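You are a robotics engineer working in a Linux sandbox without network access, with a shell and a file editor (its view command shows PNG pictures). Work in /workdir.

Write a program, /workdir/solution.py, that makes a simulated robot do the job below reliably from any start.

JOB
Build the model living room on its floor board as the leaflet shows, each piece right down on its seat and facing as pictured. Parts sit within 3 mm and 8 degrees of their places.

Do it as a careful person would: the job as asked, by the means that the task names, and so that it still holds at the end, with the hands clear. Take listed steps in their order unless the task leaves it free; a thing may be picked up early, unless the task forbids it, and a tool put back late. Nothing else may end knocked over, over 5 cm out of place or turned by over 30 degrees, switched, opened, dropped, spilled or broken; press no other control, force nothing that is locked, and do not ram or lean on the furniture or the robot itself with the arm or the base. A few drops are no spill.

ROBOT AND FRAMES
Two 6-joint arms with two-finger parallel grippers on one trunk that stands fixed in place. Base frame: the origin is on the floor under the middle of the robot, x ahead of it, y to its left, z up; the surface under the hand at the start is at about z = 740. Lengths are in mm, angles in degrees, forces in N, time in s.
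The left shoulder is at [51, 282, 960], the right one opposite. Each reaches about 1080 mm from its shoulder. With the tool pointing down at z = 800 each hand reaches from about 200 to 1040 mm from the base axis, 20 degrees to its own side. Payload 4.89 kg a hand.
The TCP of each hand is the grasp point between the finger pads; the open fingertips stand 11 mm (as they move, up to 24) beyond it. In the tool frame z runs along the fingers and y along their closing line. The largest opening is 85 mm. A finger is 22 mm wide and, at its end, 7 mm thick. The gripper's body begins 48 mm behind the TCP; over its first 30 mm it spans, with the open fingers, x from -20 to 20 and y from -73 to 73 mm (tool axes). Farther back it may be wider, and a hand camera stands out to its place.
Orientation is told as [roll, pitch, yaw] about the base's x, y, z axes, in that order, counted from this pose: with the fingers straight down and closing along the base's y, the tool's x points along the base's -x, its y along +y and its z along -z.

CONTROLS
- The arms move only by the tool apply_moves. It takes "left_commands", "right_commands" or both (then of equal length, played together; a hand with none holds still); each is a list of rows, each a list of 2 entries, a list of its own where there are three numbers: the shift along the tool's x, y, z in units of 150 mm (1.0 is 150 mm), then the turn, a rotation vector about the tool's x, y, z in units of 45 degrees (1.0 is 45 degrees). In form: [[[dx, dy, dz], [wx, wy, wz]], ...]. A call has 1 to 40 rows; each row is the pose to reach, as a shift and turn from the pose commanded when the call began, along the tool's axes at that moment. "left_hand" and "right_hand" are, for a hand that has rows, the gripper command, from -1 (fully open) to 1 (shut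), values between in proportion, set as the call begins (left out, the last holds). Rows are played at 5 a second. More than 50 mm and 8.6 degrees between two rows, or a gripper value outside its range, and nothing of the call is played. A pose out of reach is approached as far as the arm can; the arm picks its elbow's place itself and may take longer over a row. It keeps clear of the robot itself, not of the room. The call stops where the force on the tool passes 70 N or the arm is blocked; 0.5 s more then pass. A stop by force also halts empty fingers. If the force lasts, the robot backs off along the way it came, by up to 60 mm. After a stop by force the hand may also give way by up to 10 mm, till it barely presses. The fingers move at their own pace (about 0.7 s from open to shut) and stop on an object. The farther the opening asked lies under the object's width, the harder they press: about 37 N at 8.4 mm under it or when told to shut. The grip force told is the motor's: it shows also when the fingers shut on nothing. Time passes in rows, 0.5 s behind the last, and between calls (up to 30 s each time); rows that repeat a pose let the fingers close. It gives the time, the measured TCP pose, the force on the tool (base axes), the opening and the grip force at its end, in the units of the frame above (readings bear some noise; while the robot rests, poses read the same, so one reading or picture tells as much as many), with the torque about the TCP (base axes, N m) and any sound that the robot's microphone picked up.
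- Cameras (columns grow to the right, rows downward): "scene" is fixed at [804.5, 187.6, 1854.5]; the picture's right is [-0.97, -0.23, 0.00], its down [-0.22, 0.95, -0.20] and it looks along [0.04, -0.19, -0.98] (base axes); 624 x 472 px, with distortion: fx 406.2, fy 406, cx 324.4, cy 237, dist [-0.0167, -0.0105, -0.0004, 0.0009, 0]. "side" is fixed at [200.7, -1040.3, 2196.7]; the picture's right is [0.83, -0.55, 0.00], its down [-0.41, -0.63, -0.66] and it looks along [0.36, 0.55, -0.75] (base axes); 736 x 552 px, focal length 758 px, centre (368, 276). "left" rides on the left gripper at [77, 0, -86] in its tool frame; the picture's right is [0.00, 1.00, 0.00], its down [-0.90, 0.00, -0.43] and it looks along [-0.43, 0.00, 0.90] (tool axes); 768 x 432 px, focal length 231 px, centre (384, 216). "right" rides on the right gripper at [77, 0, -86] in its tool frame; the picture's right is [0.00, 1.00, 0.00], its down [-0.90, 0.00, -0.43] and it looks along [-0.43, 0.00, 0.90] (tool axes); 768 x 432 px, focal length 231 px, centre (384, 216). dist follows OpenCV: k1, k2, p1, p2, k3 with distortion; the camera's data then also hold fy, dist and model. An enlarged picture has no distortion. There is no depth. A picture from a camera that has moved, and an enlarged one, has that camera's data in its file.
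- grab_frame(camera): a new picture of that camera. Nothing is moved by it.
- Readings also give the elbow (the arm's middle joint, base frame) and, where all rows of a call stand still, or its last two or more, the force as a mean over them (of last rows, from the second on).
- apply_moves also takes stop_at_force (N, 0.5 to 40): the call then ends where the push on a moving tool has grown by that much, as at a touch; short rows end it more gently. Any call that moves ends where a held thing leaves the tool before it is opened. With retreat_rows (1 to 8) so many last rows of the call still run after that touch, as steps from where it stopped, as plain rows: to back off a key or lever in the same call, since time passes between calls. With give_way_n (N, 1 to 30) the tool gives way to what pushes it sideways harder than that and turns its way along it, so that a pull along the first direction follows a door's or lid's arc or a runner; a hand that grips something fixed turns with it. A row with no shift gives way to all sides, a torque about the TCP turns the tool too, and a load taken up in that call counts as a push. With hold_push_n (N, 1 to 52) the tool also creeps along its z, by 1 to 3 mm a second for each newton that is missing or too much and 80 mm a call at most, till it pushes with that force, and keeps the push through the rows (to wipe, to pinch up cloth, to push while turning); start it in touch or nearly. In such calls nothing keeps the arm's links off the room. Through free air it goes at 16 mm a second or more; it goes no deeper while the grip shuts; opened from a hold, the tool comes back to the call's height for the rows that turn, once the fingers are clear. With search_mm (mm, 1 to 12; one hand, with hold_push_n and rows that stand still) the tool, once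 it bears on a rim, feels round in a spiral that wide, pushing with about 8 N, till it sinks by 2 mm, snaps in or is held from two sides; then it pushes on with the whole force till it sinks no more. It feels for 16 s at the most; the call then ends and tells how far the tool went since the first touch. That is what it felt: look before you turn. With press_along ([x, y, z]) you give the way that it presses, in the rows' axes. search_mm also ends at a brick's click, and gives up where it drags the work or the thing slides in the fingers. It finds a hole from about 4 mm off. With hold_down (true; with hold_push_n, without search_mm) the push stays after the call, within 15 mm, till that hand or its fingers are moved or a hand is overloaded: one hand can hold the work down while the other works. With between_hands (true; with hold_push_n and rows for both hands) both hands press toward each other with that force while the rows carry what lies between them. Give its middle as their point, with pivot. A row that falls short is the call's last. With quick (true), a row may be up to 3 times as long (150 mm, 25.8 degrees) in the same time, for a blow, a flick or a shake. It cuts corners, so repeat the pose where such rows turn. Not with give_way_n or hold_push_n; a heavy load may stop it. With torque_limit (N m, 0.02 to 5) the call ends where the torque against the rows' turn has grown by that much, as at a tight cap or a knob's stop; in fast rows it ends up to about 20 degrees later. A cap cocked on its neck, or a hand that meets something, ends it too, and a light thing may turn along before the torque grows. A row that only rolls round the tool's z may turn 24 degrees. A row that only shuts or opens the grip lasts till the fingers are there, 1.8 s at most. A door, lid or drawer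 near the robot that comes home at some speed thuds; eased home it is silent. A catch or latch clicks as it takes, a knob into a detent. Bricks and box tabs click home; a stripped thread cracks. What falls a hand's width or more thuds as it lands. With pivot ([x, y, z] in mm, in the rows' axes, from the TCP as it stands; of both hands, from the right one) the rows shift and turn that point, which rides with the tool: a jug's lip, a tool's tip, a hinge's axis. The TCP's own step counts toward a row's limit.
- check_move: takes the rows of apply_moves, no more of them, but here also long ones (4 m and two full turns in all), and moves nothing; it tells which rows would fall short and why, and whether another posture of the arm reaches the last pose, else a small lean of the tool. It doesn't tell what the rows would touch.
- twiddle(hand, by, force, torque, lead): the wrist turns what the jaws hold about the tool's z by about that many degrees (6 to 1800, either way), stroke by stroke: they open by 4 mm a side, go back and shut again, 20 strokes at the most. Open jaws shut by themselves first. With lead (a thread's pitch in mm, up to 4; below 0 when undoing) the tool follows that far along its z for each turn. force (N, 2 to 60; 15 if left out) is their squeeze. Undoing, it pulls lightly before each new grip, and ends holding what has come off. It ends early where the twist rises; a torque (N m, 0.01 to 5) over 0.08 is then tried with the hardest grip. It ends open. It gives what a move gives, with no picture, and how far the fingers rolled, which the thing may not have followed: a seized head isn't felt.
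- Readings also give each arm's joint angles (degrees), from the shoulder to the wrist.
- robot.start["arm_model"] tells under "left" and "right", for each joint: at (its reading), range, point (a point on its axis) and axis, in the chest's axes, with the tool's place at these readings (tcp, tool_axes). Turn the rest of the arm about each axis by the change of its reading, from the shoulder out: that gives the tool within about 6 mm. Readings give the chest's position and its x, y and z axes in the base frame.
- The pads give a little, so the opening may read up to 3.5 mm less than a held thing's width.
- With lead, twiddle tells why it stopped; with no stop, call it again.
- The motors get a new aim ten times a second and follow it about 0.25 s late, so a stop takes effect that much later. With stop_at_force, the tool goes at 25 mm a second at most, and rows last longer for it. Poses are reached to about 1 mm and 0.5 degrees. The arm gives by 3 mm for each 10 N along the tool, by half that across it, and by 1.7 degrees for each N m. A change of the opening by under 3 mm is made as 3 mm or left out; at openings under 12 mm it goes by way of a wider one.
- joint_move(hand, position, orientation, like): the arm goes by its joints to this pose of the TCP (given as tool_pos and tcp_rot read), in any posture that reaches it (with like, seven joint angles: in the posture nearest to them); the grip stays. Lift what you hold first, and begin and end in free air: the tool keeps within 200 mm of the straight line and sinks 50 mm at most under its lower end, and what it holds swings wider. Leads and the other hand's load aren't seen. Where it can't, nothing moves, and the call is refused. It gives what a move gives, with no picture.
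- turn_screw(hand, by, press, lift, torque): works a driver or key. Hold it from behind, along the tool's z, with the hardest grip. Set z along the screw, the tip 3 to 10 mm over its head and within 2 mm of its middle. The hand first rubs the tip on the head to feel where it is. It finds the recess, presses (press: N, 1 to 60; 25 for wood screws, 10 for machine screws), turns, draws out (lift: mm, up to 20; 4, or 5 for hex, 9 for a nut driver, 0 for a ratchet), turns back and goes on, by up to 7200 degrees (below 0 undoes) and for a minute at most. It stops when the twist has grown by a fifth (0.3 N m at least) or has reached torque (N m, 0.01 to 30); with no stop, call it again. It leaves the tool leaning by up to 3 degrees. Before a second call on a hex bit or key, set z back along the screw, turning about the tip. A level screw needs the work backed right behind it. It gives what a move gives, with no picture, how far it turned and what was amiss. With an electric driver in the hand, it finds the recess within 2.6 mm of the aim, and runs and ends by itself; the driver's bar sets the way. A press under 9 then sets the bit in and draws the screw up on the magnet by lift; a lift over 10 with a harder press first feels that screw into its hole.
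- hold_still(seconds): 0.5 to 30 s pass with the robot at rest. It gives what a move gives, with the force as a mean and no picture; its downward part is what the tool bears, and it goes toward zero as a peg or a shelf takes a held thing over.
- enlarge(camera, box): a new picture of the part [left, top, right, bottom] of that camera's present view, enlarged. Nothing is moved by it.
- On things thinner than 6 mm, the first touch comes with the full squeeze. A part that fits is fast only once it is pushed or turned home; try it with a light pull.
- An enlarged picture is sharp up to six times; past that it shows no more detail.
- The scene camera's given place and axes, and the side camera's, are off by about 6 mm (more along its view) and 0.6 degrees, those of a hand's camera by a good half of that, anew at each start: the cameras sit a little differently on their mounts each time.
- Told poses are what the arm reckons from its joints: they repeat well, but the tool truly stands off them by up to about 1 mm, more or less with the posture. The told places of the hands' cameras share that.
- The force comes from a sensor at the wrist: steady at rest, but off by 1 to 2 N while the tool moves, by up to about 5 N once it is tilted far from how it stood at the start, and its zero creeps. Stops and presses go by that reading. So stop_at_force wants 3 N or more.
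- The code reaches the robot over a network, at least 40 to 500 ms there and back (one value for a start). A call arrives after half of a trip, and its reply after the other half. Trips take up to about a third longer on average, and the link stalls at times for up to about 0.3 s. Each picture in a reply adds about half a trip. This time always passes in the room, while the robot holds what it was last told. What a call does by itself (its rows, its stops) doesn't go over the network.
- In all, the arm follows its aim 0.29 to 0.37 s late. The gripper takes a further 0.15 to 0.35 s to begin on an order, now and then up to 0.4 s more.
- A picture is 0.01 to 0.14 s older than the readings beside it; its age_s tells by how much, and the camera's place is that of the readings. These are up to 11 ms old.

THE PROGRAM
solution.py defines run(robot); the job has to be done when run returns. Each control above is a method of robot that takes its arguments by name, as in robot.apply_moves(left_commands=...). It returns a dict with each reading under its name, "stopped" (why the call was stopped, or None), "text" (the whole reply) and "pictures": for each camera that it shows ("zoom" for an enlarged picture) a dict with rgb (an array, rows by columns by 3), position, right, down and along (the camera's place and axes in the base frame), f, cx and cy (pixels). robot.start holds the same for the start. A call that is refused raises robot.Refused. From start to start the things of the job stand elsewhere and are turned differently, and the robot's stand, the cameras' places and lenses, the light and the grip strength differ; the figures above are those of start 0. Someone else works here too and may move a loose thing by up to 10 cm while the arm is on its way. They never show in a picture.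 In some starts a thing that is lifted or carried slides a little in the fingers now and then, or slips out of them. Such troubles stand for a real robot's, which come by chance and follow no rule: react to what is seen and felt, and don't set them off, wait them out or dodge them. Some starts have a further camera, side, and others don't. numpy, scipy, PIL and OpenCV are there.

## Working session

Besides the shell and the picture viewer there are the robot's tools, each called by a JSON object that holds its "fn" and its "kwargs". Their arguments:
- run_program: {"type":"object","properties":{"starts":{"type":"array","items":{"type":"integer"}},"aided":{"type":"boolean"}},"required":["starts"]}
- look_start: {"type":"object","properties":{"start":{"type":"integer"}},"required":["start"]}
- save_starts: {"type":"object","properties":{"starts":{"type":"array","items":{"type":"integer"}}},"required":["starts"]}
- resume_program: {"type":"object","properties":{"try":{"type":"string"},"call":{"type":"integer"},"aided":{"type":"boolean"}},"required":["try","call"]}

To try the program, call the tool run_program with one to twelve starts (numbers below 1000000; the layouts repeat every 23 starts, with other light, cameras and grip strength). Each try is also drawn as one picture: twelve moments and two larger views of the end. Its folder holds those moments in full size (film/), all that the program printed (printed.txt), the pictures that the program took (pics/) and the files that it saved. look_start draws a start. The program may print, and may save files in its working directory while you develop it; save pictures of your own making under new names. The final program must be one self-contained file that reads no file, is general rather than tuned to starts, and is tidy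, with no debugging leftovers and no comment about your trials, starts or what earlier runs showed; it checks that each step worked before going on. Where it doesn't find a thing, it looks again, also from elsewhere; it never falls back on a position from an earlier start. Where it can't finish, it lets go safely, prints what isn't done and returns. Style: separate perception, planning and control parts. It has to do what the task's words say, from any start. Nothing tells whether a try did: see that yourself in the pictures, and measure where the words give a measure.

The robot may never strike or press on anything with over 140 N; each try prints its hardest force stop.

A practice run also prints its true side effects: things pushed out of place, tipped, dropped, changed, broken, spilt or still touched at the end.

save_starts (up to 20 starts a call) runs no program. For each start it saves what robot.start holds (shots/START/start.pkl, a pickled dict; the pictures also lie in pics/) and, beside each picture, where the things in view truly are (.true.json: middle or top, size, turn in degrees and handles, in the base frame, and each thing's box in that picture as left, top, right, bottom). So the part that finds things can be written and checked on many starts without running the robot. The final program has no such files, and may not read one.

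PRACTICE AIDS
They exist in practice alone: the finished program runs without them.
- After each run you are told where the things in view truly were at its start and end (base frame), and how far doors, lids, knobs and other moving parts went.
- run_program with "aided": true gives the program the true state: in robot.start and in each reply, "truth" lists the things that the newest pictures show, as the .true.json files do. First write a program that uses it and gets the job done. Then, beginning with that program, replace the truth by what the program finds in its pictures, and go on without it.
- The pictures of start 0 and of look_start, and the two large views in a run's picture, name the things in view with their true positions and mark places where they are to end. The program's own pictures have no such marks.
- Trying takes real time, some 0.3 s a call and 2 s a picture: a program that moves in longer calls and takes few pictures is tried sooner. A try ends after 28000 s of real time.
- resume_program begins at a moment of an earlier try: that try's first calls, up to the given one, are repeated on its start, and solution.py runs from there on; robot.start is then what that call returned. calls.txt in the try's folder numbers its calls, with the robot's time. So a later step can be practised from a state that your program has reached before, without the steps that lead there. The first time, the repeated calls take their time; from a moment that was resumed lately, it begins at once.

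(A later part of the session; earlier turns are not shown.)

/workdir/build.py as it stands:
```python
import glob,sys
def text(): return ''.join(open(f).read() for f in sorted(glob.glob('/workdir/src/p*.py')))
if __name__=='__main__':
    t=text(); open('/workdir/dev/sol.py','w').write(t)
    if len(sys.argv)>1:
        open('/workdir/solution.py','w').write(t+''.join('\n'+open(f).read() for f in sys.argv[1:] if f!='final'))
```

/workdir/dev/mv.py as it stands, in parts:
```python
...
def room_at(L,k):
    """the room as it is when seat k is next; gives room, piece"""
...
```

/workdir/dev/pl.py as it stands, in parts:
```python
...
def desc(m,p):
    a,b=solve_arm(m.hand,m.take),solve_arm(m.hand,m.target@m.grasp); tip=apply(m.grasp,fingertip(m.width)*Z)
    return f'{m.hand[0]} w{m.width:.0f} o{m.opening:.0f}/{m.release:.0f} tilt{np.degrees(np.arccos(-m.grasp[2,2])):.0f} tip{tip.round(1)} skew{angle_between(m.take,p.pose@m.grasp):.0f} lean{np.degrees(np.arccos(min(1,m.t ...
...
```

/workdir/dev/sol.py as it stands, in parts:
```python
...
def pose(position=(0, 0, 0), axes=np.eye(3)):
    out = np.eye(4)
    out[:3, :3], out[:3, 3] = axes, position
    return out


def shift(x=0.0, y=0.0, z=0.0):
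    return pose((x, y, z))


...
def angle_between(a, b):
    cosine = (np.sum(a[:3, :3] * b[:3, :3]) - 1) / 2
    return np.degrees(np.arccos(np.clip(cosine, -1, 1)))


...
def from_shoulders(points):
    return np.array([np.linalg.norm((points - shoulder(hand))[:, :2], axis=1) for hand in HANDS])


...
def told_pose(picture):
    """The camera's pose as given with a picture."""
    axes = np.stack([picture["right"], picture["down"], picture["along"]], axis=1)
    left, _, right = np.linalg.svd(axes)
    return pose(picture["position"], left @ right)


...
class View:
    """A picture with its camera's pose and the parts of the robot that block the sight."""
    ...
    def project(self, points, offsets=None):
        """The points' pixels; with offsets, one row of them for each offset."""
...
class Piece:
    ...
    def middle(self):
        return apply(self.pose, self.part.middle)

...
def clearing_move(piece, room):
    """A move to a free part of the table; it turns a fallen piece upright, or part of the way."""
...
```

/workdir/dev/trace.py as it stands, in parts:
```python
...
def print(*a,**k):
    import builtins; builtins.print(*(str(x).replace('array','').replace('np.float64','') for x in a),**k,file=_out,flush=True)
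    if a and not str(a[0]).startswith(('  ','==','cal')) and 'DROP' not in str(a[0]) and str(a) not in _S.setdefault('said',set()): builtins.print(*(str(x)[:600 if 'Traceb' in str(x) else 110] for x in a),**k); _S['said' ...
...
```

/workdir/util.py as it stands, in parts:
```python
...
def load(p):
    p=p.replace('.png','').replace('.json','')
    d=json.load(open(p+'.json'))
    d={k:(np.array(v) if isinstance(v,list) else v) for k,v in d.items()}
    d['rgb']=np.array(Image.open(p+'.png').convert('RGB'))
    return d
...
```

{"fn": "run_program", "kwargs": {"starts": [2301,2302,2304,2305,2306,2307]}}

```text
start 2301: the program ran to its end; ended at 1035 s after 584 calls; force stops 0; side effects: none; picture: runs/023_start2301/film.png
truly, at the start (base frame, mm): model window wall middle [1043.0, 231.0, 797.0], turned -87.0 degrees; model fireplace wall middle [1069.0, -388.0, 797.0], turned -70.0 degrees; model sofa base middle [724.0, 249.0, 759.0], turned -92.0 degrees; model sofa arm middle [852.0, 387.0, 753.0], turned -83.0 degrees; model seat cushion middle [855.0, 183.0, 746.0], turned -115.0 degrees; model sofa arm middle [942.0, 331.0, 753.0], turned -86.0 degrees; model seat cushion middle [925.0, 239.0, 746.0], turned -90.0 degrees; model sofa back middle [986.0, 221.0, 761.0], turned -102.0 degrees; model coffee table middle [660.0, -230.0, 760.0], turned -56.0 degrees; model sideboard middle [976.0, -342.0, 775.0], turned -72.0 degrees; model armchair middle [664.0, -361.0, 766.0], turned -94.0 degrees; model trunk middle [898.0, -525.0, 755.0], turned -97.0 degrees; model pouffe middle [772.0, -342.0, 755.0], turned -78.0 degrees; model side table middle [798.0, -418.0, 762.0], turned -80.0 degrees; model tree middle [964.0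, -481.0, 772.0], turned -93.0 degrees; model lamp stand middle [881.0, -311.0, 788.0], turned -87.0 degrees
truly, at the end (base frame, mm): model window wall middle [972.0, 5.0, 817.0], turned -91.0 degrees; model fireplace wall middle [966.0, -172.0, 817.0], turned -91.0 degrees; model sofa base middle [886.0, -18.0, 774.0], turned -91.0 degrees; model sofa arm middle [887.0, 51.0, 801.0], turned -91.0 degrees; model seat cushion middle [879.0, -48.0, 794.0], turned -90.0 degrees; model sofa arm middle [886.0, -87.0, 801.0], turned -91.0 degrees; model seat cushion middle [879.0, 12.0, 794.0], turned -91.0 degrees; model sofa back middle [908.0, -19.0, 809.0], turned -91.0 degrees; model coffee table middle [788.0, -17.0, 775.0], turned -91.0 degrees; model sideboard middle [794.0, -218.0, 795.0], turned 179.0 degrees; model armchair middle [820.0, -136.0, 786.0], turned 179.0 degrees; model trunk middle [747.0, -127.0, 775.0], turned -91.0 degrees; model pouffe middle [788.0, 83.0, 775.0], turned -82.0 degrees; model side table middle [900.0, -135.0, 782.0], turned -80.0 degrees; model tree middle [909.0, -213.0, 792.0], turned -93.0 degrees; model lamp stand middle [912.0, 90.0, 808.0], turned -91.0 degrees
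pouffe: the floor board has been moved
trunk: the floor board has been moved
window wall: it doesn't show between the fingers
The model is built.

start 2302: the program ran to its end; ended at 932 s after 430 calls; force stops 0; side effects: none; picture: runs/023_start2302/film.png
truly, at the start (base frame, mm): model window wall middle [1028.0, 245.0, 797.0], turned -99.0 degrees; model fireplace wall middle [1074.0, -311.0, 797.0], turned -86.0 degrees; model sofa base middle [627.0, 194.0, 759.0], turned -84.0 degrees; model sofa arm middle [846.0, 383.0, 753.0], turned -111.0 degrees; model seat cushion middle [850.0, 173.0, 746.0], turned -121.0 degrees; model sofa arm middle [784.0, 308.0, 753.0], turned -99.0 degrees; model seat cushion middle [934.0, 236.0, 746.0], turned -82.0 degrees; model sofa back middle [938.0, 357.0, 761.0], turned -75.0 degrees; model coffee table middle [642.0, -223.0, 760.0], turned -124.0 degrees; model sideboard middle [983.0, -365.0, 775.0], turned -104.0 degrees; model armchair middle [663.0, -364.0, 766.0], turned -87.0 degrees; model trunk middle [980.0, -515.0, 755.0], turned -61.0 degrees; model pouffe middle [801.0, -323.0, 755.0], turned -80.0 degrees; model side table middle [737.0, -392.0, 762.0], turned -77.0 degrees; model tree middle [762.0, -505.0, 772.0], turned -60.0 degrees; model lamp stand middle [884.0, -301.0, 788.0], turned -113.0 degrees
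truly, at the end (base frame, mm): model window wall middle [980.0, -5.0, 817.0], turned -90.0 degrees; model fireplace wall middle [977.0, -183.0, 817.0], turned -90.0 degrees; model sofa base middle [895.0, -30.0, 774.0], turned -90.0 degrees; model sofa arm middle [895.0, 39.0, 801.0], turned -90.0 degrees; model seat cushion middle [887.0, -60.0, 794.0], turned -90.0 degrees; model sofa arm middle [895.0, -99.0, 801.0], turned -90.0 degrees; model seat cushion middle [888.0, 0.0, 794.0], turned -90.0 degrees; model sofa back middle [917.0, -30.0, 809.0], turned -90.0 degrees; model coffee table middle [797.0, -30.0, 775.0], turned -90.0 degrees; model sideboard middle [805.0, -232.0, 795.0], turned 180.0 degrees; model armchair middle [830.0, -150.0, 786.0], turned -180.0 degrees; model trunk middle [757.0, -139.0, 775.0], turned -90.0 degrees; model pouffe middle [795.0, 70.0, 775.0], turned -80.0 degrees; model side table middle [910.0, -147.0, 782.0], turned -76.0 degrees; model tree middle [920.0, -225.0, 792.0], turned -60.0 degrees; model lamp stand middle [920.0, 78.0, 808.0], turned -90.0 degrees
The model is built.

start 2304: the program ran to its end; ended at 1640 s after 740 calls; force stops 0; side effects: none; picture: runs/023_start2304/film.png
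truly, at the start (base frame, mm): model window wall middle [1027.0, 179.0, 797.0], turned -90.0 degrees; model fireplace wall middle [1115.0, -383.0, 797.0], turned -88.0 degrees; model sofa base middle [657.0, 212.0, 759.0], turned -116.0 degrees; model sofa arm middle [925.0, 352.0, 753.0], turned -62.0 degrees; model seat cushion middle [855.0, 212.0, 746.0], turned -83.0 degrees; model sofa arm middle [778.0, 302.0, 753.0], turned -76.0 degrees; model seat cushion middle [923.0, 184.0, 746.0], turned -91.0 degrees; model sofa back middle [970.0, 205.0, 761.0], turned -92.0 degrees; model coffee table middle [643.0, -227.0, 760.0], turned -126.0 degrees; model sideboard middle [979.0, -356.0, 775.0], turned -84.0 degrees; model armchair middle [641.0, -482.0, 766.0], turned -99.0 degrees; model trunk middle [942.0, -501.0, 755.0], turned -87.0 degrees; model pouffe middle [847.0, -317.0, 755.0], turned -102.0 degrees; model side table middle [819.0, -396.0, 762.0], turned -63.0 degrees; model tree middle [729.0, -444.0, 772.0], turned -129.0 degrees; model lamp stand middle [924.0, -313.0, 788.0], turned -92.0 degrees
truly, at the end (base frame, mm): model window wall middle [980.0, -6.0, 817.0], turned -90.0 degrees; model fireplace wall middle [1184.0, -381.0, 753.0], turned -89.0 degrees; model sofa base middle [895.0, -30.0, 774.0], turned -90.0 degrees; model sofa arm middle [895.0, 39.0, 801.0], turned -90.0 degrees; model seat cushion middle [888.0, -60.0, 794.0], turned -90.0 degrees; model sofa arm middle [896.0, -99.0, 801.0], turned -90.0 degrees; model seat cushion middle [888.0, 1.0, 794.0], turned -90.0 degrees; model sofa back middle [917.0, -30.0, 809.0], turned -90.0 degrees; model coffee table middle [797.0, -30.0, 775.0], turned -90.0 degrees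; model sideboard middle [805.0, -232.0, 795.0], turned 180.0 degrees; model armchair middle [830.0, -150.0, 786.0], turned -180.0 degrees; model trunk middle [757.0, -140.0, 775.0], turned -90.0 degrees; model pouffe middle [795.0, 70.0, 775.0], turned -102.0 degrees; model side table middle [910.0, -147.0, 782.0], turned -63.0 degrees; model tree middle [920.0, -225.0, 792.0], turned -130.0 degrees; model lamp stand middle [920.0, 78.0, 808.0], turned -91.0 degrees
seat cushion: stopped in row 5 (right hand): the held thing left the tool; the commanded pose is now the measured one
sofa back: stopped in row 6 (right hand): the force on the tool changed by as much as was asked; the commanded pose now lies on the row's line, as far along as the tool got
fireplace wall: stopped in row 3 (right hand): the held thing left the tool; the commanded pose is now the measured one
fireplace wall: there is no room to grip it
fireplace wall: there is no room to grip it
fireplace wall: there is no room to grip it
fireplace wall: there is no room to grip it
fireplace wall: there is no room to grip it
fireplace wall: there is no room to grip it
fireplace wall: there is no room to grip it
fireplace wall: there is no room to grip it
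fireplace wall: there is no room to grip it
fireplace wall: there is no room to grip it
fireplace wall: there is no room to grip it
Not in place: fireplace wall.

start 2305: the program ran to its end; ended at 783 s after 458 calls; force stops 0; side effects: none; picture: runs/023_start2305/film.png
truly, at the start (base frame, mm): model window wall middle [1036.0, 289.0, 797.0], turned -100.0 degrees; model fireplace wall middle [1054.0, -362.0, 797.0], turned -91.0 degrees; model sofa base middle [707.0, 222.0, 759.0], turned -71.0 degrees; model sofa arm middle [805.0, 359.0, 753.0], turned -61.0 degrees; model seat cushion middle [837.0, 237.0, 746.0], turned -92.0 degrees; model sofa arm middle [913.0, 236.0, 753.0], turned -84.0 degrees; model seat cushion middle [938.0, 169.0, 746.0], turned -78.0 degrees; model sofa back middle [914.0, 356.0, 761.0], turned -81.0 degrees; model coffee table middle [674.0, -266.0, 760.0], turned -107.0 degrees; model sideboard middle [976.0, -379.0, 775.0], turned -78.0 degrees; model armchair middle [772.0, -504.0, 766.0], turned -67.0 degrees; model trunk middle [968.0, -523.0, 755.0], turned -128.0 degrees; model pouffe middle [830.0, -320.0, 755.0], turned -57.0 degrees; model side table middle [836.0, -410.0, 762.0], turned -73.0 degrees; model tree middle [890.0, -499.0, 772.0], turned -71.0 degrees; model lamp stand middle [911.0, -354.0, 788.0], turned -87.0 degrees
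truly, at the end (base frame, mm): model window wall middle [980.0, -5.0, 817.0], turned -90.0 degrees; model fireplace wall middle [977.0, -183.0, 817.0], turned -90.0 degrees; model sofa base middle [895.0, -29.0, 774.0], turned -90.0 degrees; model sofa arm middle [895.0, 40.0, 801.0], turned -90.0 degrees; model seat cushion middle [887.0, 1.0, 794.0], turned -90.0 degrees; model sofa arm middle [895.0, -99.0, 801.0], turned -90.0 degrees; model seat cushion middle [888.0, -60.0, 794.0], turned -90.0 degrees; model sofa back middle [917.0, -29.0, 809.0], turned -90.0 degrees; model coffee table middle [797.0, -30.0, 775.0], turned -90.0 degrees; model sideboard middle [805.0, -232.0, 795.0], turned 180.0 degrees; model armchair middle [830.0, -150.0, 786.0], turned 180.0 degrees; model trunk middle [757.0, -140.0, 775.0], turned -90.0 degrees; model pouffe middle [795.0, 70.0, 775.0], turned -57.0 degrees; model side table middle [910.0, -147.0, 782.0], turned -74.0 degrees; model tree middle [920.0, -225.0, 792.0], turned -71.0 degrees; model lamp stand middle [920.0, 78.0, 808.0], turned -89.0 degrees
lamp shade: it has been moved
The model is built.

start 2306: the program ran to its end; ended at 761 s after 449 calls; force stops 0; side effects: none; picture: runs/023_start2306/film.png
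truly, at the start (base frame, mm): model window wall middle [1074.0, 252.0, 797.0], turned -110.0 degrees; model fireplace wall middle [1068.0, -418.0, 797.0], turned -118.0 degrees; model sofa base middle [732.0, 269.0, 759.0], turned -71.0 degrees; model sofa arm middle [941.0, 352.0, 753.0], turned -76.0 degrees; model seat cushion middle [833.0, 176.0, 746.0], turned -96.0 degrees; model sofa arm middle [888.0, 269.0, 753.0], turned -107.0 degrees; model seat cushion middle [916.0, 184.0, 746.0], turned -86.0 degrees; model sofa back middle [975.0, 246.0, 761.0], turned -98.0 degrees; model coffee table middle [733.0, -358.0, 760.0], turned -115.0 degrees; model sideboard middle [967.0, -358.0, 775.0], turned -97.0 degrees; model armchair middle [767.0, -517.0, 766.0], turned -102.0 degrees; model trunk middle [962.0, -522.0, 755.0], turned -54.0 degrees; model pouffe middle [834.0, -296.0, 755.0], turned -88.0 degrees; model side table middle [842.0, -401.0, 762.0], turned -71.0 degrees; model tree middle [859.0, -506.0, 772.0], turned -88.0 degrees; model lamp stand middle [895.0, -328.0, 788.0], turned -71.0 degrees
truly, at the end (base frame, mm): model window wall middle [980.0, -6.0, 817.0], turned -89.0 degrees; model fireplace wall middle [977.0, -183.0, 817.0], turned -90.0 degrees; model sofa base middle [895.0, -30.0, 774.0], turned -90.0 degrees; model sofa arm middle [895.0, 39.0, 801.0], turned -89.0 degrees; model seat cushion middle [887.0, 0.0, 794.0], turned -90.0 degrees; model sofa arm middle [895.0, -99.0, 801.0], turned -90.0 degrees; model seat cushion middle [887.0, -60.0, 794.0], turned -90.0 degrees; model sofa back middle [917.0, -30.0, 809.0], turned -90.0 degrees; model coffee table middle [797.0, -30.0, 775.0], turned -90.0 degrees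; model sideboard middle [805.0, -232.0, 795.0], turned -180.0 degrees; model armchair middle [830.0, -150.0, 786.0], turned -180.0 degrees; model trunk middle [757.0, -140.0, 775.0], turned -90.0 degrees; model pouffe middle [795.0, 70.0, 775.0], turned -88.0 degrees; model side table middle [910.0, -147.0, 782.0], turned -71.0 degrees; model tree middle [920.0, -225.0, 792.0], turned -88.0 degrees; model lamp stand middle [920.0, 78.0, 808.0], turned -90.0 degrees
seat cushion: it has been moved
The model is built.

start 2307: the program ran to its end; ended at 920 s after 487 calls; force stops 0; side effects: none; picture: runs/023_start2307/film.png
truly, at the start (base frame, mm): model window wall middle [1041.0, 318.0, 797.0], turned -84.0 degrees; model fireplace wall middle [1037.0, -389.0, 797.0], turned -93.0 degrees; model sofa base middle [665.0, 171.0, 759.0], turned -94.0 degrees; model sofa arm middle [727.0, 364.0, 753.0], turned -95.0 degrees; model seat cushion middle [820.0, 182.0, 746.0], turned -125.0 degrees; model sofa arm middle [750.0, 298.0, 753.0], turned -61.0 degrees; model seat cushion middle [925.0, 242.0, 746.0], turned -89.0 degrees; model sofa back middle [982.0, 252.0, 761.0], turned -85.0 degrees; model coffee table middle [632.0, -240.0, 760.0], turned -82.0 degrees; model sideboard middle [971.0, -362.0, 775.0], turned -93.0 degrees; model armchair middle [656.0, -443.0, 766.0], turned -76.0 degrees; model trunk middle [970.0, -504.0, 755.0], turned -78.0 degrees; model pouffe middle [837.0, -328.0, 755.0], turned -74.0 degrees; model side table middle [757.0, -315.0, 762.0], turned -74.0 degrees; model tree middle [732.0, -499.0, 772.0], turned -98.0 degrees; model lamp stand middle [899.0, -347.0, 788.0], turned -106.0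 degrees
truly, at the end (base frame, mm): model window wall middle [980.0, -6.0, 817.0], turned -90.0 degrees; model fireplace wall middle [977.0, -183.0, 817.0], turned -90.0 degrees; model sofa base middle [895.0, -30.0, 774.0], turned -90.0 degrees; model sofa arm middle [895.0, 39.0, 801.0], turned -90.0 degrees; model seat cushion middle [888.0, -60.0, 794.0], turned -90.0 degrees; model sofa arm middle [895.0, -99.0, 801.0], turned -90.0 degrees; model seat cushion middle [888.0, 0.0, 794.0], turned -90.0 degrees; model sofa back middle [917.0, -30.0, 809.0], turned -90.0 degrees; model coffee table middle [797.0, -30.0, 775.0], turned -90.0 degrees; model sideboard middle [805.0, -232.0, 795.0], turned -180.0 degrees; model armchair middle [830.0, -150.0, 786.0], turned 180.0 degrees; model trunk middle [757.0, -139.0, 775.0], turned -90.0 degrees; model pouffe middle [795.0, 71.0, 775.0], turned -74.0 degrees; model side table middle [910.0, -147.0, 782.0], turned -75.0 degrees; model tree middle [920.0, -225.0, 792.0], turned -99.0 degrees; model lamp stand middle [920.0, 78.0, 808.0], turned -90.0 degrees
The model is built.
```

View /workdir/runs/023_start2304/film.png

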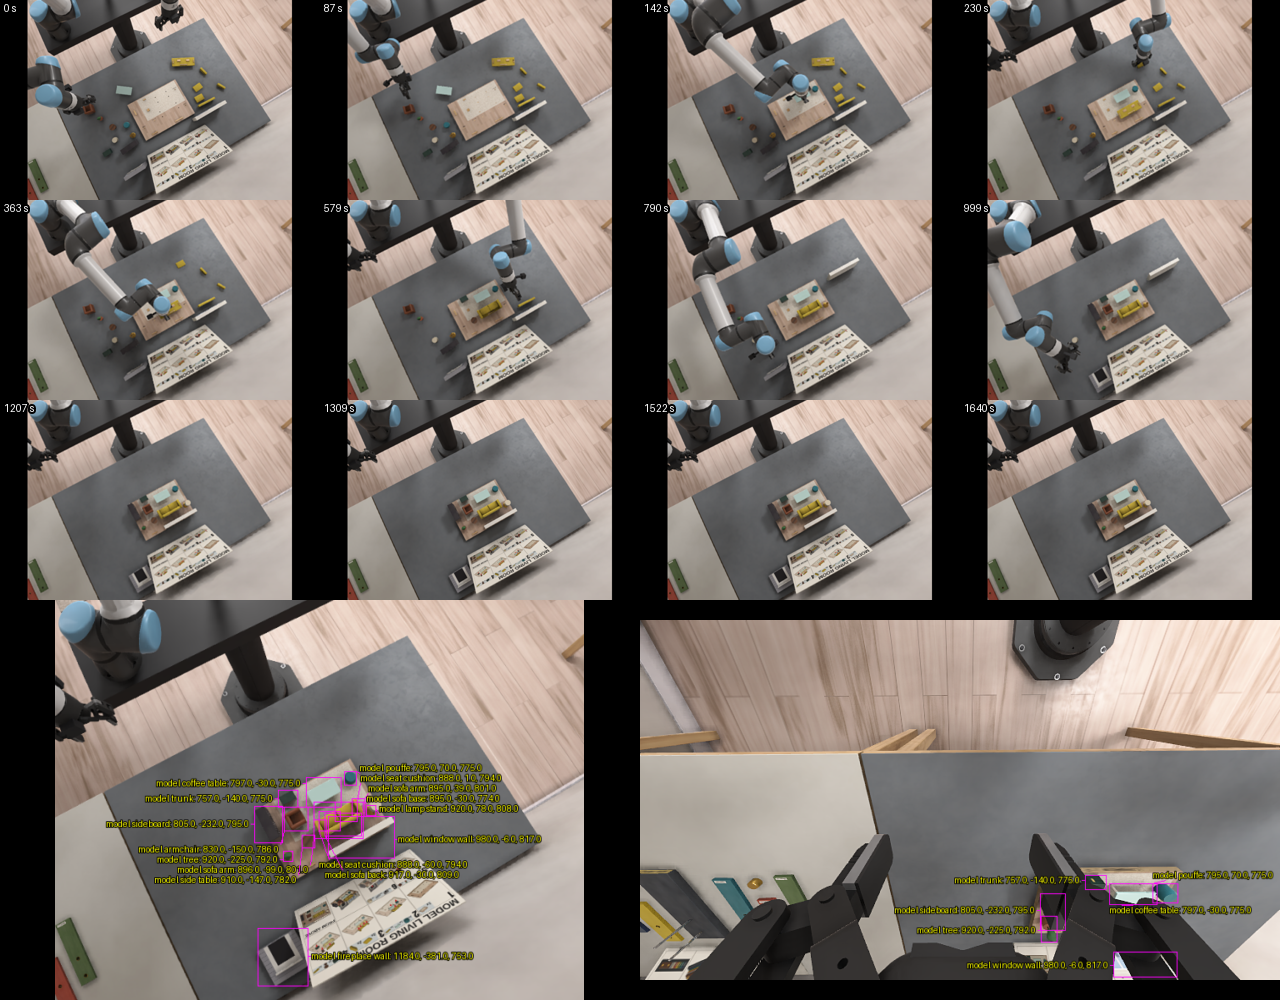

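```bash
cd /workdir; cp solution.py tmp/solution_023.py; cat > dev/lp.py <<'EOF'
"""list a run's pictures: number, camera position"""
import sys,glob,json,numpy as np
d=sys.argv[1]; a,b=map(int,sys.argv[2:4])
P=sorted(glob.glob(d+'/pics/*.json'),key=lambda g:int(g.split('/')[-1].split('_')[0]))
for p in P:
    n=p.split('/')[-1][:-5]; j=json.load(open(p))
    if a<=int(n.split('_')[0])<=b and 'zoom' not in n and 'position' in j: print(n[:len(n.split('_')[0])+2].replace('_',''),*([] if j['position'][2]>1500 else np.round(j['position']).astype(int)),end='; ')
EOF
cat runs/023_start2304/pics/$(ls runs/023_start2304/pics | grep right.json | head -1) | cut -c1-600; python3 dev/lp.py runs/023_start2304 380 600; grep -n hold_still runs/023_start2304/calls.txt runs/023_start2301/calls.txt
```

```text
{"position": [613.7, -414.6, 1091.1], "right": [-0.0002, 1.0, -0.0032], "down": [0.9021, 0.0016, 0.4314], "along": [0.4314, -0.0027, -0.9021], "f": 231.3, "cx": 384.0, "cy": 216.0, "age_s": 0.039}
383s; 394r 552 103 935; 397r 476 -59 866; 402r 491 -54 849; 404r 916 -142 914; 407r 916 -142 896; 413r 916 -161 920; 416r 797 -329 963; 419r 810 -374 912; 424r 824 -367 895; 426r 820 21 915; 431r 802 13 929; 434r 853 -371 950; 438r 978 -416 952; 443r 984 -427 926; 445r 750 -234 961; 451r 743 -236 974; 454r 804 -106 970; 457r 720 -234 948; 463r 721 -230 929; 465r 737 -234 930; 470r 742 -233 958; 473r 601 -440 946; 476r 652 -456 926; 481r 653 -457 882; 483r 843 -238 904; 488r 844 -237 945; 491r 515 -469 941; 495r 567 -471 912; 500r 568 -472 900; 502r 828 -79 923; 507r 828 -78 948; 510r 989 -390 972; 513r 1029 -251 951; 524s; 535r 985 -387 930; 537r 1056 -535 1025; 539r 1055 -233 1026; 542r 988 -387 1025; 545r 1057 -385 928; 548r 1058 -386 928; 551s; 562r 1056 -386 925; 565r 1057 -385 928; 568s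; 579l 605 286 1032; 583r 775 23 861; 588r 773 64 843; 590r 976 -229 860; 595r 973 -270 872; 598r 767 -427 927; runs/023_start2304/calls.txt:123:123 256.0 s hold_still
runs/023_start2304/calls.txt:335:335 692.0 s hold_still
runs/023_start2304/calls.txt:475:475 926.7 s hold_still
runs/023_start2301/calls.txt:53:53 154.1 s hold_still
runs/023_start2301/calls.txt:272:272 530.3 s hold_still
runs/023_start2301/calls.txt:516:516 938.6 s hold_still
```

```bash
cd /workdir && sed -n 462,480p runs/023_start2304/calls.txt | tr '\n' ';'; echo; sed -n 318,345p runs/023_start2304/calls.txt | tr '\n' ';'; echo;  python3 dev/lp.py runs/023_start2304 335 384; echo; echo; sed -n 40,58p runs/023_start2301/calls.txt | tr '\n' ';'; echo; python3 dev/lp.py runs/023_start2301 0 80; echo; sed -n 503,522p runs/023_start2301/calls.txt | tr '\n' ';'; python3 dev/lp.py runs/023_start2301 535 580; ls runs/023_start2304/pics | grep -E "^5(1|2)[0-9].*png" | tr '\n' ' '
```

```text
462 899.3 s grab_frame;463 899.6 s enlarge;464 903.1 s apply_moves;465 903.3 s grab_frame;466 903.6 s enlarge;467 911.0 s apply_moves;468 911.3 s grab_frame;469 911.7 s enlarge;470 915.5 s apply_moves;471 917.4 s apply_moves;472 921.2 s apply_moves;473 923.3 s apply_moves;474 925.0 s apply_moves;475 926.7 s hold_still;476 928.6 s apply_moves;477 933.6 s apply_moves;478 933.8 s grab_frame;479 934.2 s enlarge;480 934.4 s enlarge;
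318 658.9 s apply_moves;319 660.6 s apply_moves;320 663.5 s apply_moves;321 663.7 s grab_frame;322 664.0 s enlarge;323 668.5 s apply_moves;324 674.3 s apply_moves;325 674.5 s grab_frame;326 674.8 s enlarge;327 677.9 s apply_moves;328 679.9 s apply_moves;329 681.4 s apply_moves;330 681.7 s grab_frame;331 687.0 s apply_moves;332 687.2 s grab_frame;333 687.7 s enlarge;334 690.3 s apply_moves;335 692.0 s hold_still;336 693.9 s apply_moves;337 698.8 s apply_moves;338 704.3 s apply_moves;339 706.1 s apply_moves;340 707.6 s apply_moves;341 711.9 s apply_moves;342 712.1 s grab_frame;343 712.5 s enlarge;344 712.8 s enlarge;345 713.1 s enlarge;
337l 978 266 952; 339l 775 372 956; 344l 843 208 935; 347l 976 348 860; 353l 974 321 830; 355l 626 310 832; 361l 500 195 936; 365r 626 68 867; 371r 625 83 849; 373r 917 -142 912; 383s; 

40 134.8 s apply_moves;41 134.9 s grab_frame;42 135.1 s enlarge;43 140.6 s apply_moves;44 140.7 s grab_frame;45 140.8 s enlarge;46 143.7 s apply_moves;47 145.6 s apply_moves;48 147.0 s apply_moves;49 147.1 s grab_frame;50 151.1 s apply_moves;51 151.2 s grab_frame;52 151.6 s enlarge;53 154.1 s hold_still;54 155.9 s apply_moves;55 158.4 s apply_moves;56 163.7 s apply_moves;57 165.6 s apply_moves;58 167.0 s apply_moves;
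000l 518 208 1114; 000s; 000s; 000r 586 -380 1071; 004s; 034l 874 223 1032; 039r 755 -326 962; 043r 539 -374 941; 046r 648 -357 929; 050r 646 -355 930; 053r 699 -321 894; 059r 700 -321 873; 061r 722 89 895; 072s; 
503 918.4 s apply_moves;504 918.4 s grab_frame;505 918.6 s enlarge;506 922.0 s apply_moves;507 924.0 s apply_moves;508 925.3 s apply_moves;509 925.3 s grab_frame;510 929.9 s apply_moves;511 929.9 s grab_frame;512 930.2 s enlarge;513 936.3 s apply_moves;514 936.4 s grab_frame;515 936.8 s enlarge;516 938.6 s hold_still;517 940.3 s apply_moves;518 945.0 s apply_moves;519 949.0 s apply_moves;520 950.7 s apply_moves;521 952.1 s apply_moves;522 955.9 s apply_moves;537r 956 -207 1027; 541l 635 316 1032; 544l 807 467 935; 549l 807 427 914; 551l 963 122 1044; 554l 963 125 935; 564s; 575l 702 346 1032; 578l 894 465 935; 510_right.png 511_zoom.png 513_right.png 514_zoom.png 524_scene.png 525_zoom.png 526_zoom.png 527_zoom.png 528_zoom.png 529_zoom.png 
```

View /workdir/runs/023_start2301/film.png

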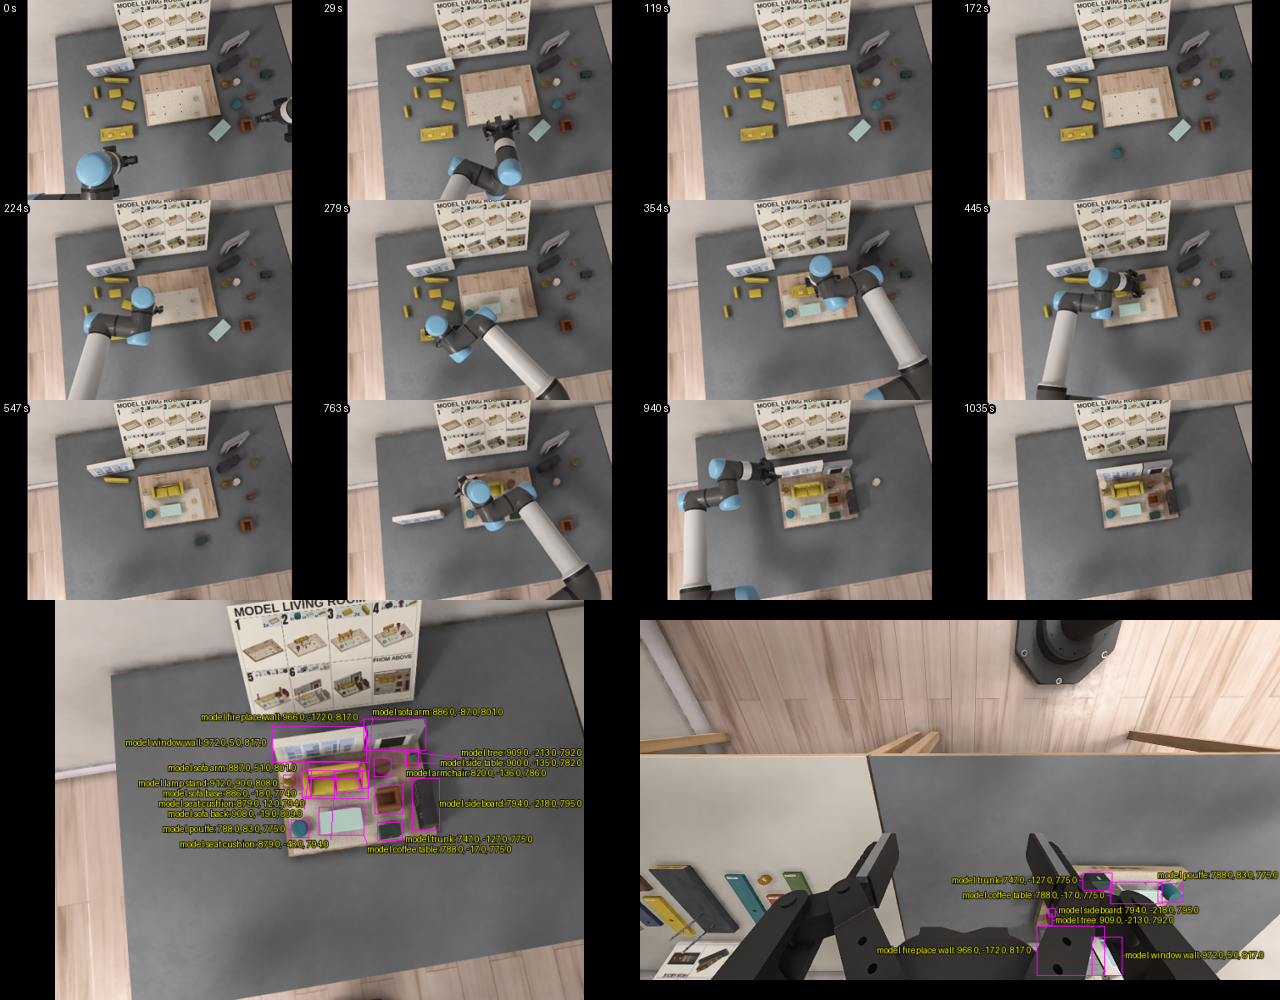

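```bash
cd /workdir && cat > tmp/x2.py <<'EOF'
def snap(robot,name,hand,at):
    from PIL import Image
    ims=[robot.grab_frame(camera=hand)['pictures'][hand]['rgb']]
    for cam in ('scene','side'):
        try: p=robot.grab_frame(camera=cam)['pictures'][cam]
        except robot.Refused: continue
        v=View(p,told_pose(p)); c=v.project(np.array([at],float))[0]; h=v.size/10
        ims.append(robot.enlarge(camera=cam,box=[float(x) for x in np.r_[c-h,c+h]])['pictures']['zoom']['rgb'])
    Image.fromarray(np.hstack([cv2.resize(np.uint8(i),(round(i.shape[1]*360/i.shape[0]),360)) for i in ims])).save(name+'.png')
def show(rep,hand): print(rep.get('stopped'),[(k[len(hand)+1:],v) for k,v in rep.items() if k.startswith(hand) and 'elbow' not in k],[l for l in rep['text'].split('\n') if 'ound' in l or 'heard' in l])
EOF
cat > tmp/x3.py <<'EOF'
def run(robot):
    show(robot.start,'right'); snap(robot,'s0','right',(1100,-383,800)); show(robot.hold_still(seconds=1),'right'); snap(robot,'s1','right',(1100,-383,800))
EOF
python3 build.py tmp/x2.py tmp/x3.py; cd dev; python3 - <<'EOF'
from mv import *
for L in range(23):
    for k in (14,15):
        r,p=room_at(L,k); m=clearing_move(p,r)
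        print(L,p.part.name[0],f'r{from_shoulders(p.middle[None]).min():.0f}',f'skew{angle_between(m.take,p.pose@m.grasp):.0f} lean{2*len(m.tipping)-2}',end=' | ')
EOF
```

```text
0 f r1032 skew30 lean22 | 0 w r1010 skew24 lean16 | 1 f r1010 skew26 lean18 | 1 w r1001 skew22 lean16 | 2 f r1020 skew26 lean18 | 2 w r985 skew18 lean12 | 3 f r976 skew16 lean12 | 3 w r993 skew20 lean14 | 4 f r1056 skew38 lean26 | 4 w r997 skew20 lean14 | 5 f r996 skew20 lean14 | 5 w r985 skew18 lean12 | 6 f r1008 skew0 lean-2 | 6 w r1028 skew28 lean20 | 7 f r978 skew16 lean12 | 7 w r986 skew18 lean12 | 8 f r1048 skew34 lean22 | 8 w r999 skew20 lean14 | 9 f r978 skew16 lean12 | 9 w r1037 skew32 lean22 | 10 f r1029 skew30 lean22 | 10 w r969 skew14 lean10 | 11 f r1008 skew26 lean18 | 11 w r1014 skew24 lean18 | 12 f r1011 skew26 lean18 | 12 w r1040 skew0 lean-2 | 13 f r991 skew20 lean14 | 13 w r1011 skew24 lean16 | 14 f r1009 skew26 lean18 | 14 w r975 skew14 lean10 | 15 f r1039 skew30 lean22 | 15 w r1043 skew32 lean22 | 16 f r1025 skew30 lean20 | 16 w r1029 skew28 lean20 | 17 f r1021 skew28 lean20 | 17 w r1011 skew24 lean16 | 18 f r1003 skew22 lean16 | 18 w r1025 skew0 lean-2 | 19 f r1022 skew28 lean20 | 19 w r1003 skew22 lean16 | 20 f r1016 skew26 lean18 | 20 w r1006 skew22 lean16 | 21 f r1032 skew30 lean22 | 21 w r1061 skew38 lean26 | 22 f r995 skew20 lean14 | 22 w r981 skew16 lean12 | 
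```

{"fn": "resume_program", "kwargs": {"try": "023_start2304", "call": 474, "aided": true}}

```text
start 2304: the program ran to its end; ended at 930 s after 11 calls; force stops 0; side effects: none; picture: runs/024_start2304/film.png
truly, at the start (base frame, mm): model window wall middle [1027.0, 179.0, 797.0], turned -90.0 degrees; model fireplace wall middle [1115.0, -383.0, 797.0], turned -88.0 degrees; model sofa base middle [657.0, 212.0, 759.0], turned -116.0 degrees; model sofa arm middle [925.0, 352.0, 753.0], turned -62.0 degrees; model seat cushion middle [855.0, 212.0, 746.0], turned -83.0 degrees; model sofa arm middle [778.0, 302.0, 753.0], turned -76.0 degrees; model seat cushion middle [923.0, 184.0, 746.0], turned -91.0 degrees; model sofa back middle [970.0, 205.0, 761.0], turned -92.0 degrees; model coffee table middle [643.0, -227.0, 760.0], turned -126.0 degrees; model sideboard middle [979.0, -356.0, 775.0], turned -84.0 degrees; model armchair middle [641.0, -482.0, 766.0], turned -99.0 degrees; model trunk middle [942.0, -501.0, 755.0], turned -87.0 degrees; model pouffe middle [847.0, -317.0, 755.0], turned -102.0 degrees; model side table middle [819.0, -396.0, 762.0], turned -63.0 degrees; model tree middle [729.0, -444.0, 772.0], turned -129.0 degrees; model lamp stand middle [924.0, -313.0, 788.0], turned -92.0 degrees
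truly, at the end (base frame, mm): model window wall middle [775.0, 285.0, 797.0], turned -90.0 degrees; model fireplace wall middle [1184.0, -381.0, 753.0], turned -89.0 degrees; model sofa base middle [895.0, -30.0, 774.0], turned -90.0 degrees; model sofa arm middle [895.0, 39.0, 801.0], turned -90.0 degrees; model seat cushion middle [888.0, -60.0, 794.0], turned -90.0 degrees; model sofa arm middle [896.0, -99.0, 801.0], turned -90.0 degrees; model seat cushion middle [888.0, 1.0, 794.0], turned -90.0 degrees; model sofa back middle [917.0, -30.0, 809.0], turned -90.0 degrees; model coffee table middle [797.0, -30.0, 775.0], turned -90.0 degrees; model sideboard middle [805.0, -232.0, 795.0], turned 180.0 degrees; model armchair middle [830.0, -150.0, 786.0], turned -180.0 degrees; model trunk middle [757.0, -140.0, 775.0], turned -90.0 degrees; model pouffe middle [795.0, 70.0, 775.0], turned -102.0 degrees; model side table middle [910.0, -147.0, 782.0], turned -63.0 degrees; model tree middle [920.0, -225.0, 792.0], turned -130.0 degrees; model lamp stand middle [920.0, 78.0, 808.0], turned -91.0 degrees
stopped in row 3 (right hand): the held thing left the tool; the commanded pose is now the measured one [('tool_pos', [1063.2, -325.6, 871.1]), ('tcp_rot', [25.9, 0.1, -87.5]), ('contact_force', [0.4, -0.2, -0.1]), ('wrist_torque', [0.07, 0.03, 0.02]), ('finger_gap', 0.0), ('grip_force', 33.0), ('joint angles', [-2.8, 75.2, 0.0, 18.3, 119.2, 87.6, 85.3]), ("joints allow a turn about the tool's z of", [90.0, -260.0])] []
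None [('tool_pos', [1063.1, -325.5, 871.4]), ('tcp_rot', [25.9, 0.1, -87.5]), ('contact_force', [1.2, -0.1, -0.2]), ('mean force', [1.06, -0.13, -0.13]), ('wrist_torque', [0.04, 0.12, 0.01]), ('finger_gap', 0.0), ('grip_force', 31.8), ('joint angles', [-2.8, 75.1, 0.0, 18.4, 119.3, 87.6, 85.3])] []
```

```bash
cd /workdir && cat > tmp/x3.py <<'EOF'
def run(robot):
    show(robot.start,'right'); snap(robot,'s0','right',(1100,-383,800))
    print([t for t in robot.grab_frame(camera='scene')['truth'] if 'fire' in t['name']])
EOF
python3 build.py tmp/x2.py tmp/x3.py
```

```text
(no output)
```

{"fn": "resume_program", "kwargs": {"try": "023_start2304", "call": 473, "aided": true}}

```text
start 2304: the program ran to its end; ended at 926 s after 6 calls; force stops 0; side effects: model hearth is still touched; picture: runs/025_start2304/film.png
truly, at the start (base frame, mm): model window wall middle [1027.0, 179.0, 797.0], turned -90.0 degrees; model fireplace wall middle [1115.0, -383.0, 797.0], turned -88.0 degrees; model sofa base middle [657.0, 212.0, 759.0], turned -116.0 degrees; model sofa arm middle [925.0, 352.0, 753.0], turned -62.0 degrees; model seat cushion middle [855.0, 212.0, 746.0], turned -83.0 degrees; model sofa arm middle [778.0, 302.0, 753.0], turned -76.0 degrees; model seat cushion middle [923.0, 184.0, 746.0], turned -91.0 degrees; model sofa back middle [970.0, 205.0, 761.0], turned -92.0 degrees; model coffee table middle [643.0, -227.0, 760.0], turned -126.0 degrees; model sideboard middle [979.0, -356.0, 775.0], turned -84.0 degrees; model armchair middle [641.0, -482.0, 766.0], turned -99.0 degrees; model trunk middle [942.0, -501.0, 755.0], turned -87.0 degrees; model pouffe middle [847.0, -317.0, 755.0], turned -102.0 degrees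; model side table middle [819.0, -396.0, 762.0], turned -63.0 degrees; model tree middle [729.0, -444.0, 772.0], turned -129.0 degrees; model lamp stand middle [924.0, -313.0, 788.0], turned -92.0 degrees
truly, at the end (base frame, mm): model window wall middle [775.0, 285.0, 797.0], turned -90.0 degrees; model fireplace wall middle [1094.0, -384.0, 796.0], turned -88.0 degrees; model sofa base middle [895.0, -30.0, 774.0], turned -90.0 degrees; model sofa arm middle [895.0, 39.0, 801.0], turned -90.0 degrees; model seat cushion middle [888.0, -60.0, 794.0], turned -90.0 degrees; model sofa arm middle [896.0, -99.0, 801.0], turned -90.0 degrees; model seat cushion middle [888.0, 1.0, 794.0], turned -90.0 degrees; model sofa back middle [917.0, -30.0, 809.0], turned -90.0 degrees; model coffee table middle [797.0, -30.0, 775.0], turned -90.0 degrees; model sideboard middle [805.0, -232.0, 795.0], turned 180.0 degrees; model armchair middle [830.0, -150.0, 786.0], turned -180.0 degrees; model trunk middle [757.0, -140.0, 775.0], turned -90.0 degrees; model pouffe middle [795.0, 70.0, 775.0], turned -102.0 degrees; model side table middle [910.0, -147.0, 782.0], turned -63.0 degrees; model tree middle [920.0, -225.0, 792.0], turned -130.0 degrees; model lamp stand middle [920.0, 78.0, 808.0], turned -91.0 degrees
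None [('tool_pos', [1062.7, -325.0, 869.1]), ('tcp_rot', [27.6, -0.1, -87.6]), ('contact_force', [-2.7, 0.2, 21.5]), ('mean force', [-2.36, 0.08, 19.84]), ('wrist_torque', [0.02, -0.42, -0.03]), ('finger_gap', 20.0), ('grip_force', 43.4), ('joint angles', [-2.8, 73.6, 0.0, 22.7, 123.7, 87.7, 85.4]), ("joints allow a turn about the tool's z of", [90.0, -260.0])] []
[{'name': 'model fireplace wall', 'centre': [1094.0, -384.0, 796.0], 'size': [132.0, 27.0, 115.0], 'yaw': -88.0, 'tilt': 22, 'foot_top_z': [737.0, 854.0]}]
```

```bash
cd /workdir/dev; python3 - <<'EOF'
from mv import *
for L,k in ((4,14),(8,14),(15,14),(0,14),(21,15),(15,15),(9,15)):
    r,p=room_at(L,k); m=clearing_move(p,r)
    print(L,p.part.name,desc(m,p))
    if L==4:
        for dx in (-1,0,1,2):
            r,p=room_at(L,k); p.pose=shift(dx)@p.pose; m=clearing_move(p,r); print('  ',dx,desc(m,p),m.tipping[-1][0][:3,3])
        for t,s in m.tipping[::3]: print(t[:3,3],np.degrees(np.arccos(-t[2,2])).round(),round(s,1))
EOF
grep -h "plan.*skew[23][0-9]" ../runs/0{14,15,16,17,19,22}_*/trace.txt | grep -o "w20.*" | sed 's/  */ /g' | awk '{$1=$2=$3="";print}' | sed 's/lean.*//' | sort | uniq -c | sort -k5 | head -50
```

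```text
4 fireplace wall r w20 o49/31 tilt0 tip[60.   0.  96.3] skew38 lean0 sl7/218 j6 80/68 c4.7 pull42 span31 n14
   -1 r w20 o49/31 tilt0 tip[60.   0.  96.3] skew38 lean0 sl8/218 j6 80/68 c4.6 pull42 span31 n14 [1065.6  -444.73  852.84]
   0 r w20 o49/31 tilt0 tip[60.   0.  96.3] skew38 lean0 sl7/218 j6 80/68 c4.7 pull42 span31 n14 [1066.6  -444.73  852.84]
   1 r w20 o49/31 tilt0 tip[60.   0.  96.3] skew38 lean0 sl6/218 j6 80/68 c4.7 pull42 span31 n14 [1067.6  -444.73  852.84]
   2 r w20 o49/31 tilt0 tip[60.   0.  96.3] skew38 lean0 sl5/218 j6 80/68 c4.8 pull42 span31 n14 [1068.6  -444.73  852.84]
[1109.91 -443.28  857.94] 38.0 31.2
[1099.53 -443.65  861.29] 36.0 27.4
[1090.19 -443.97  861.49] 32.0 24.8
[1081.4  -444.28  858.47] 28.0 22.6
[1071.92 -444.61  854.4 ] 26.0 20.3
8 fireplace wall r w20 o47/31 tilt0 tip[60.   0.  96.3] skew34 lean0 sl8/197 j6 85/76 c4.2 pull35 span29 n12
15 fireplace wall r w20 o46/31 tilt0 tip[36.   0.  93.3] skew30 lean0 sl5/261 j6 95/76 c2.9 pull36 span28 n12
0 fireplace wall r w20 o46/31 tilt0 tip[24.   0.  93.3] skew30 lean0 sl5/226 j6 107/78 c2.4 pull36 span28 n12
21 window wall l w20 o51/31 tilt0 tip[-12.    0.   87.3] skew38 lean0 sl6/107 j6 -90/-98 c3.1 pull40 span33 n14
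15 window wall l w20 o49/31 tilt0 tip[12.   0.  87.3] skew32 lean0 sl5/100 j6 83/91 c2.5 pull34 span31 n12
9 window wall l w20 o49/31 tilt0 tip[12.   0.  87.3] skew32 lean0 sl7/97 j6 59/91 c2.2 pull34 span31 n12
      4    tip[ 0.0 0.0 93.3] skew20 
      2    tip[ 0.0 0.0 93.3] skew22 
      7    tip[ 0.0 0.0 93.3] skew26 
      2    tip[ 0.0 0.0 93.3] skew28 
      3    tip[ 0.0 0.0 93.3] skew30 
      3    tip[-12.0 0.0 87.3] skew22 
      1    tip[12.0 0.0 87.3] skew24 
      4    tip[-12.0 0.0 87.3] skew24 
      1    tip[20.0 0.0 93.3] skew30 
      1    tip[24.0 0.0 93.3] skew30 
      1    tip[36.0 0.0 93.3] skew30 
      2    tip[12.0 0.0 87.3] skew32 
```

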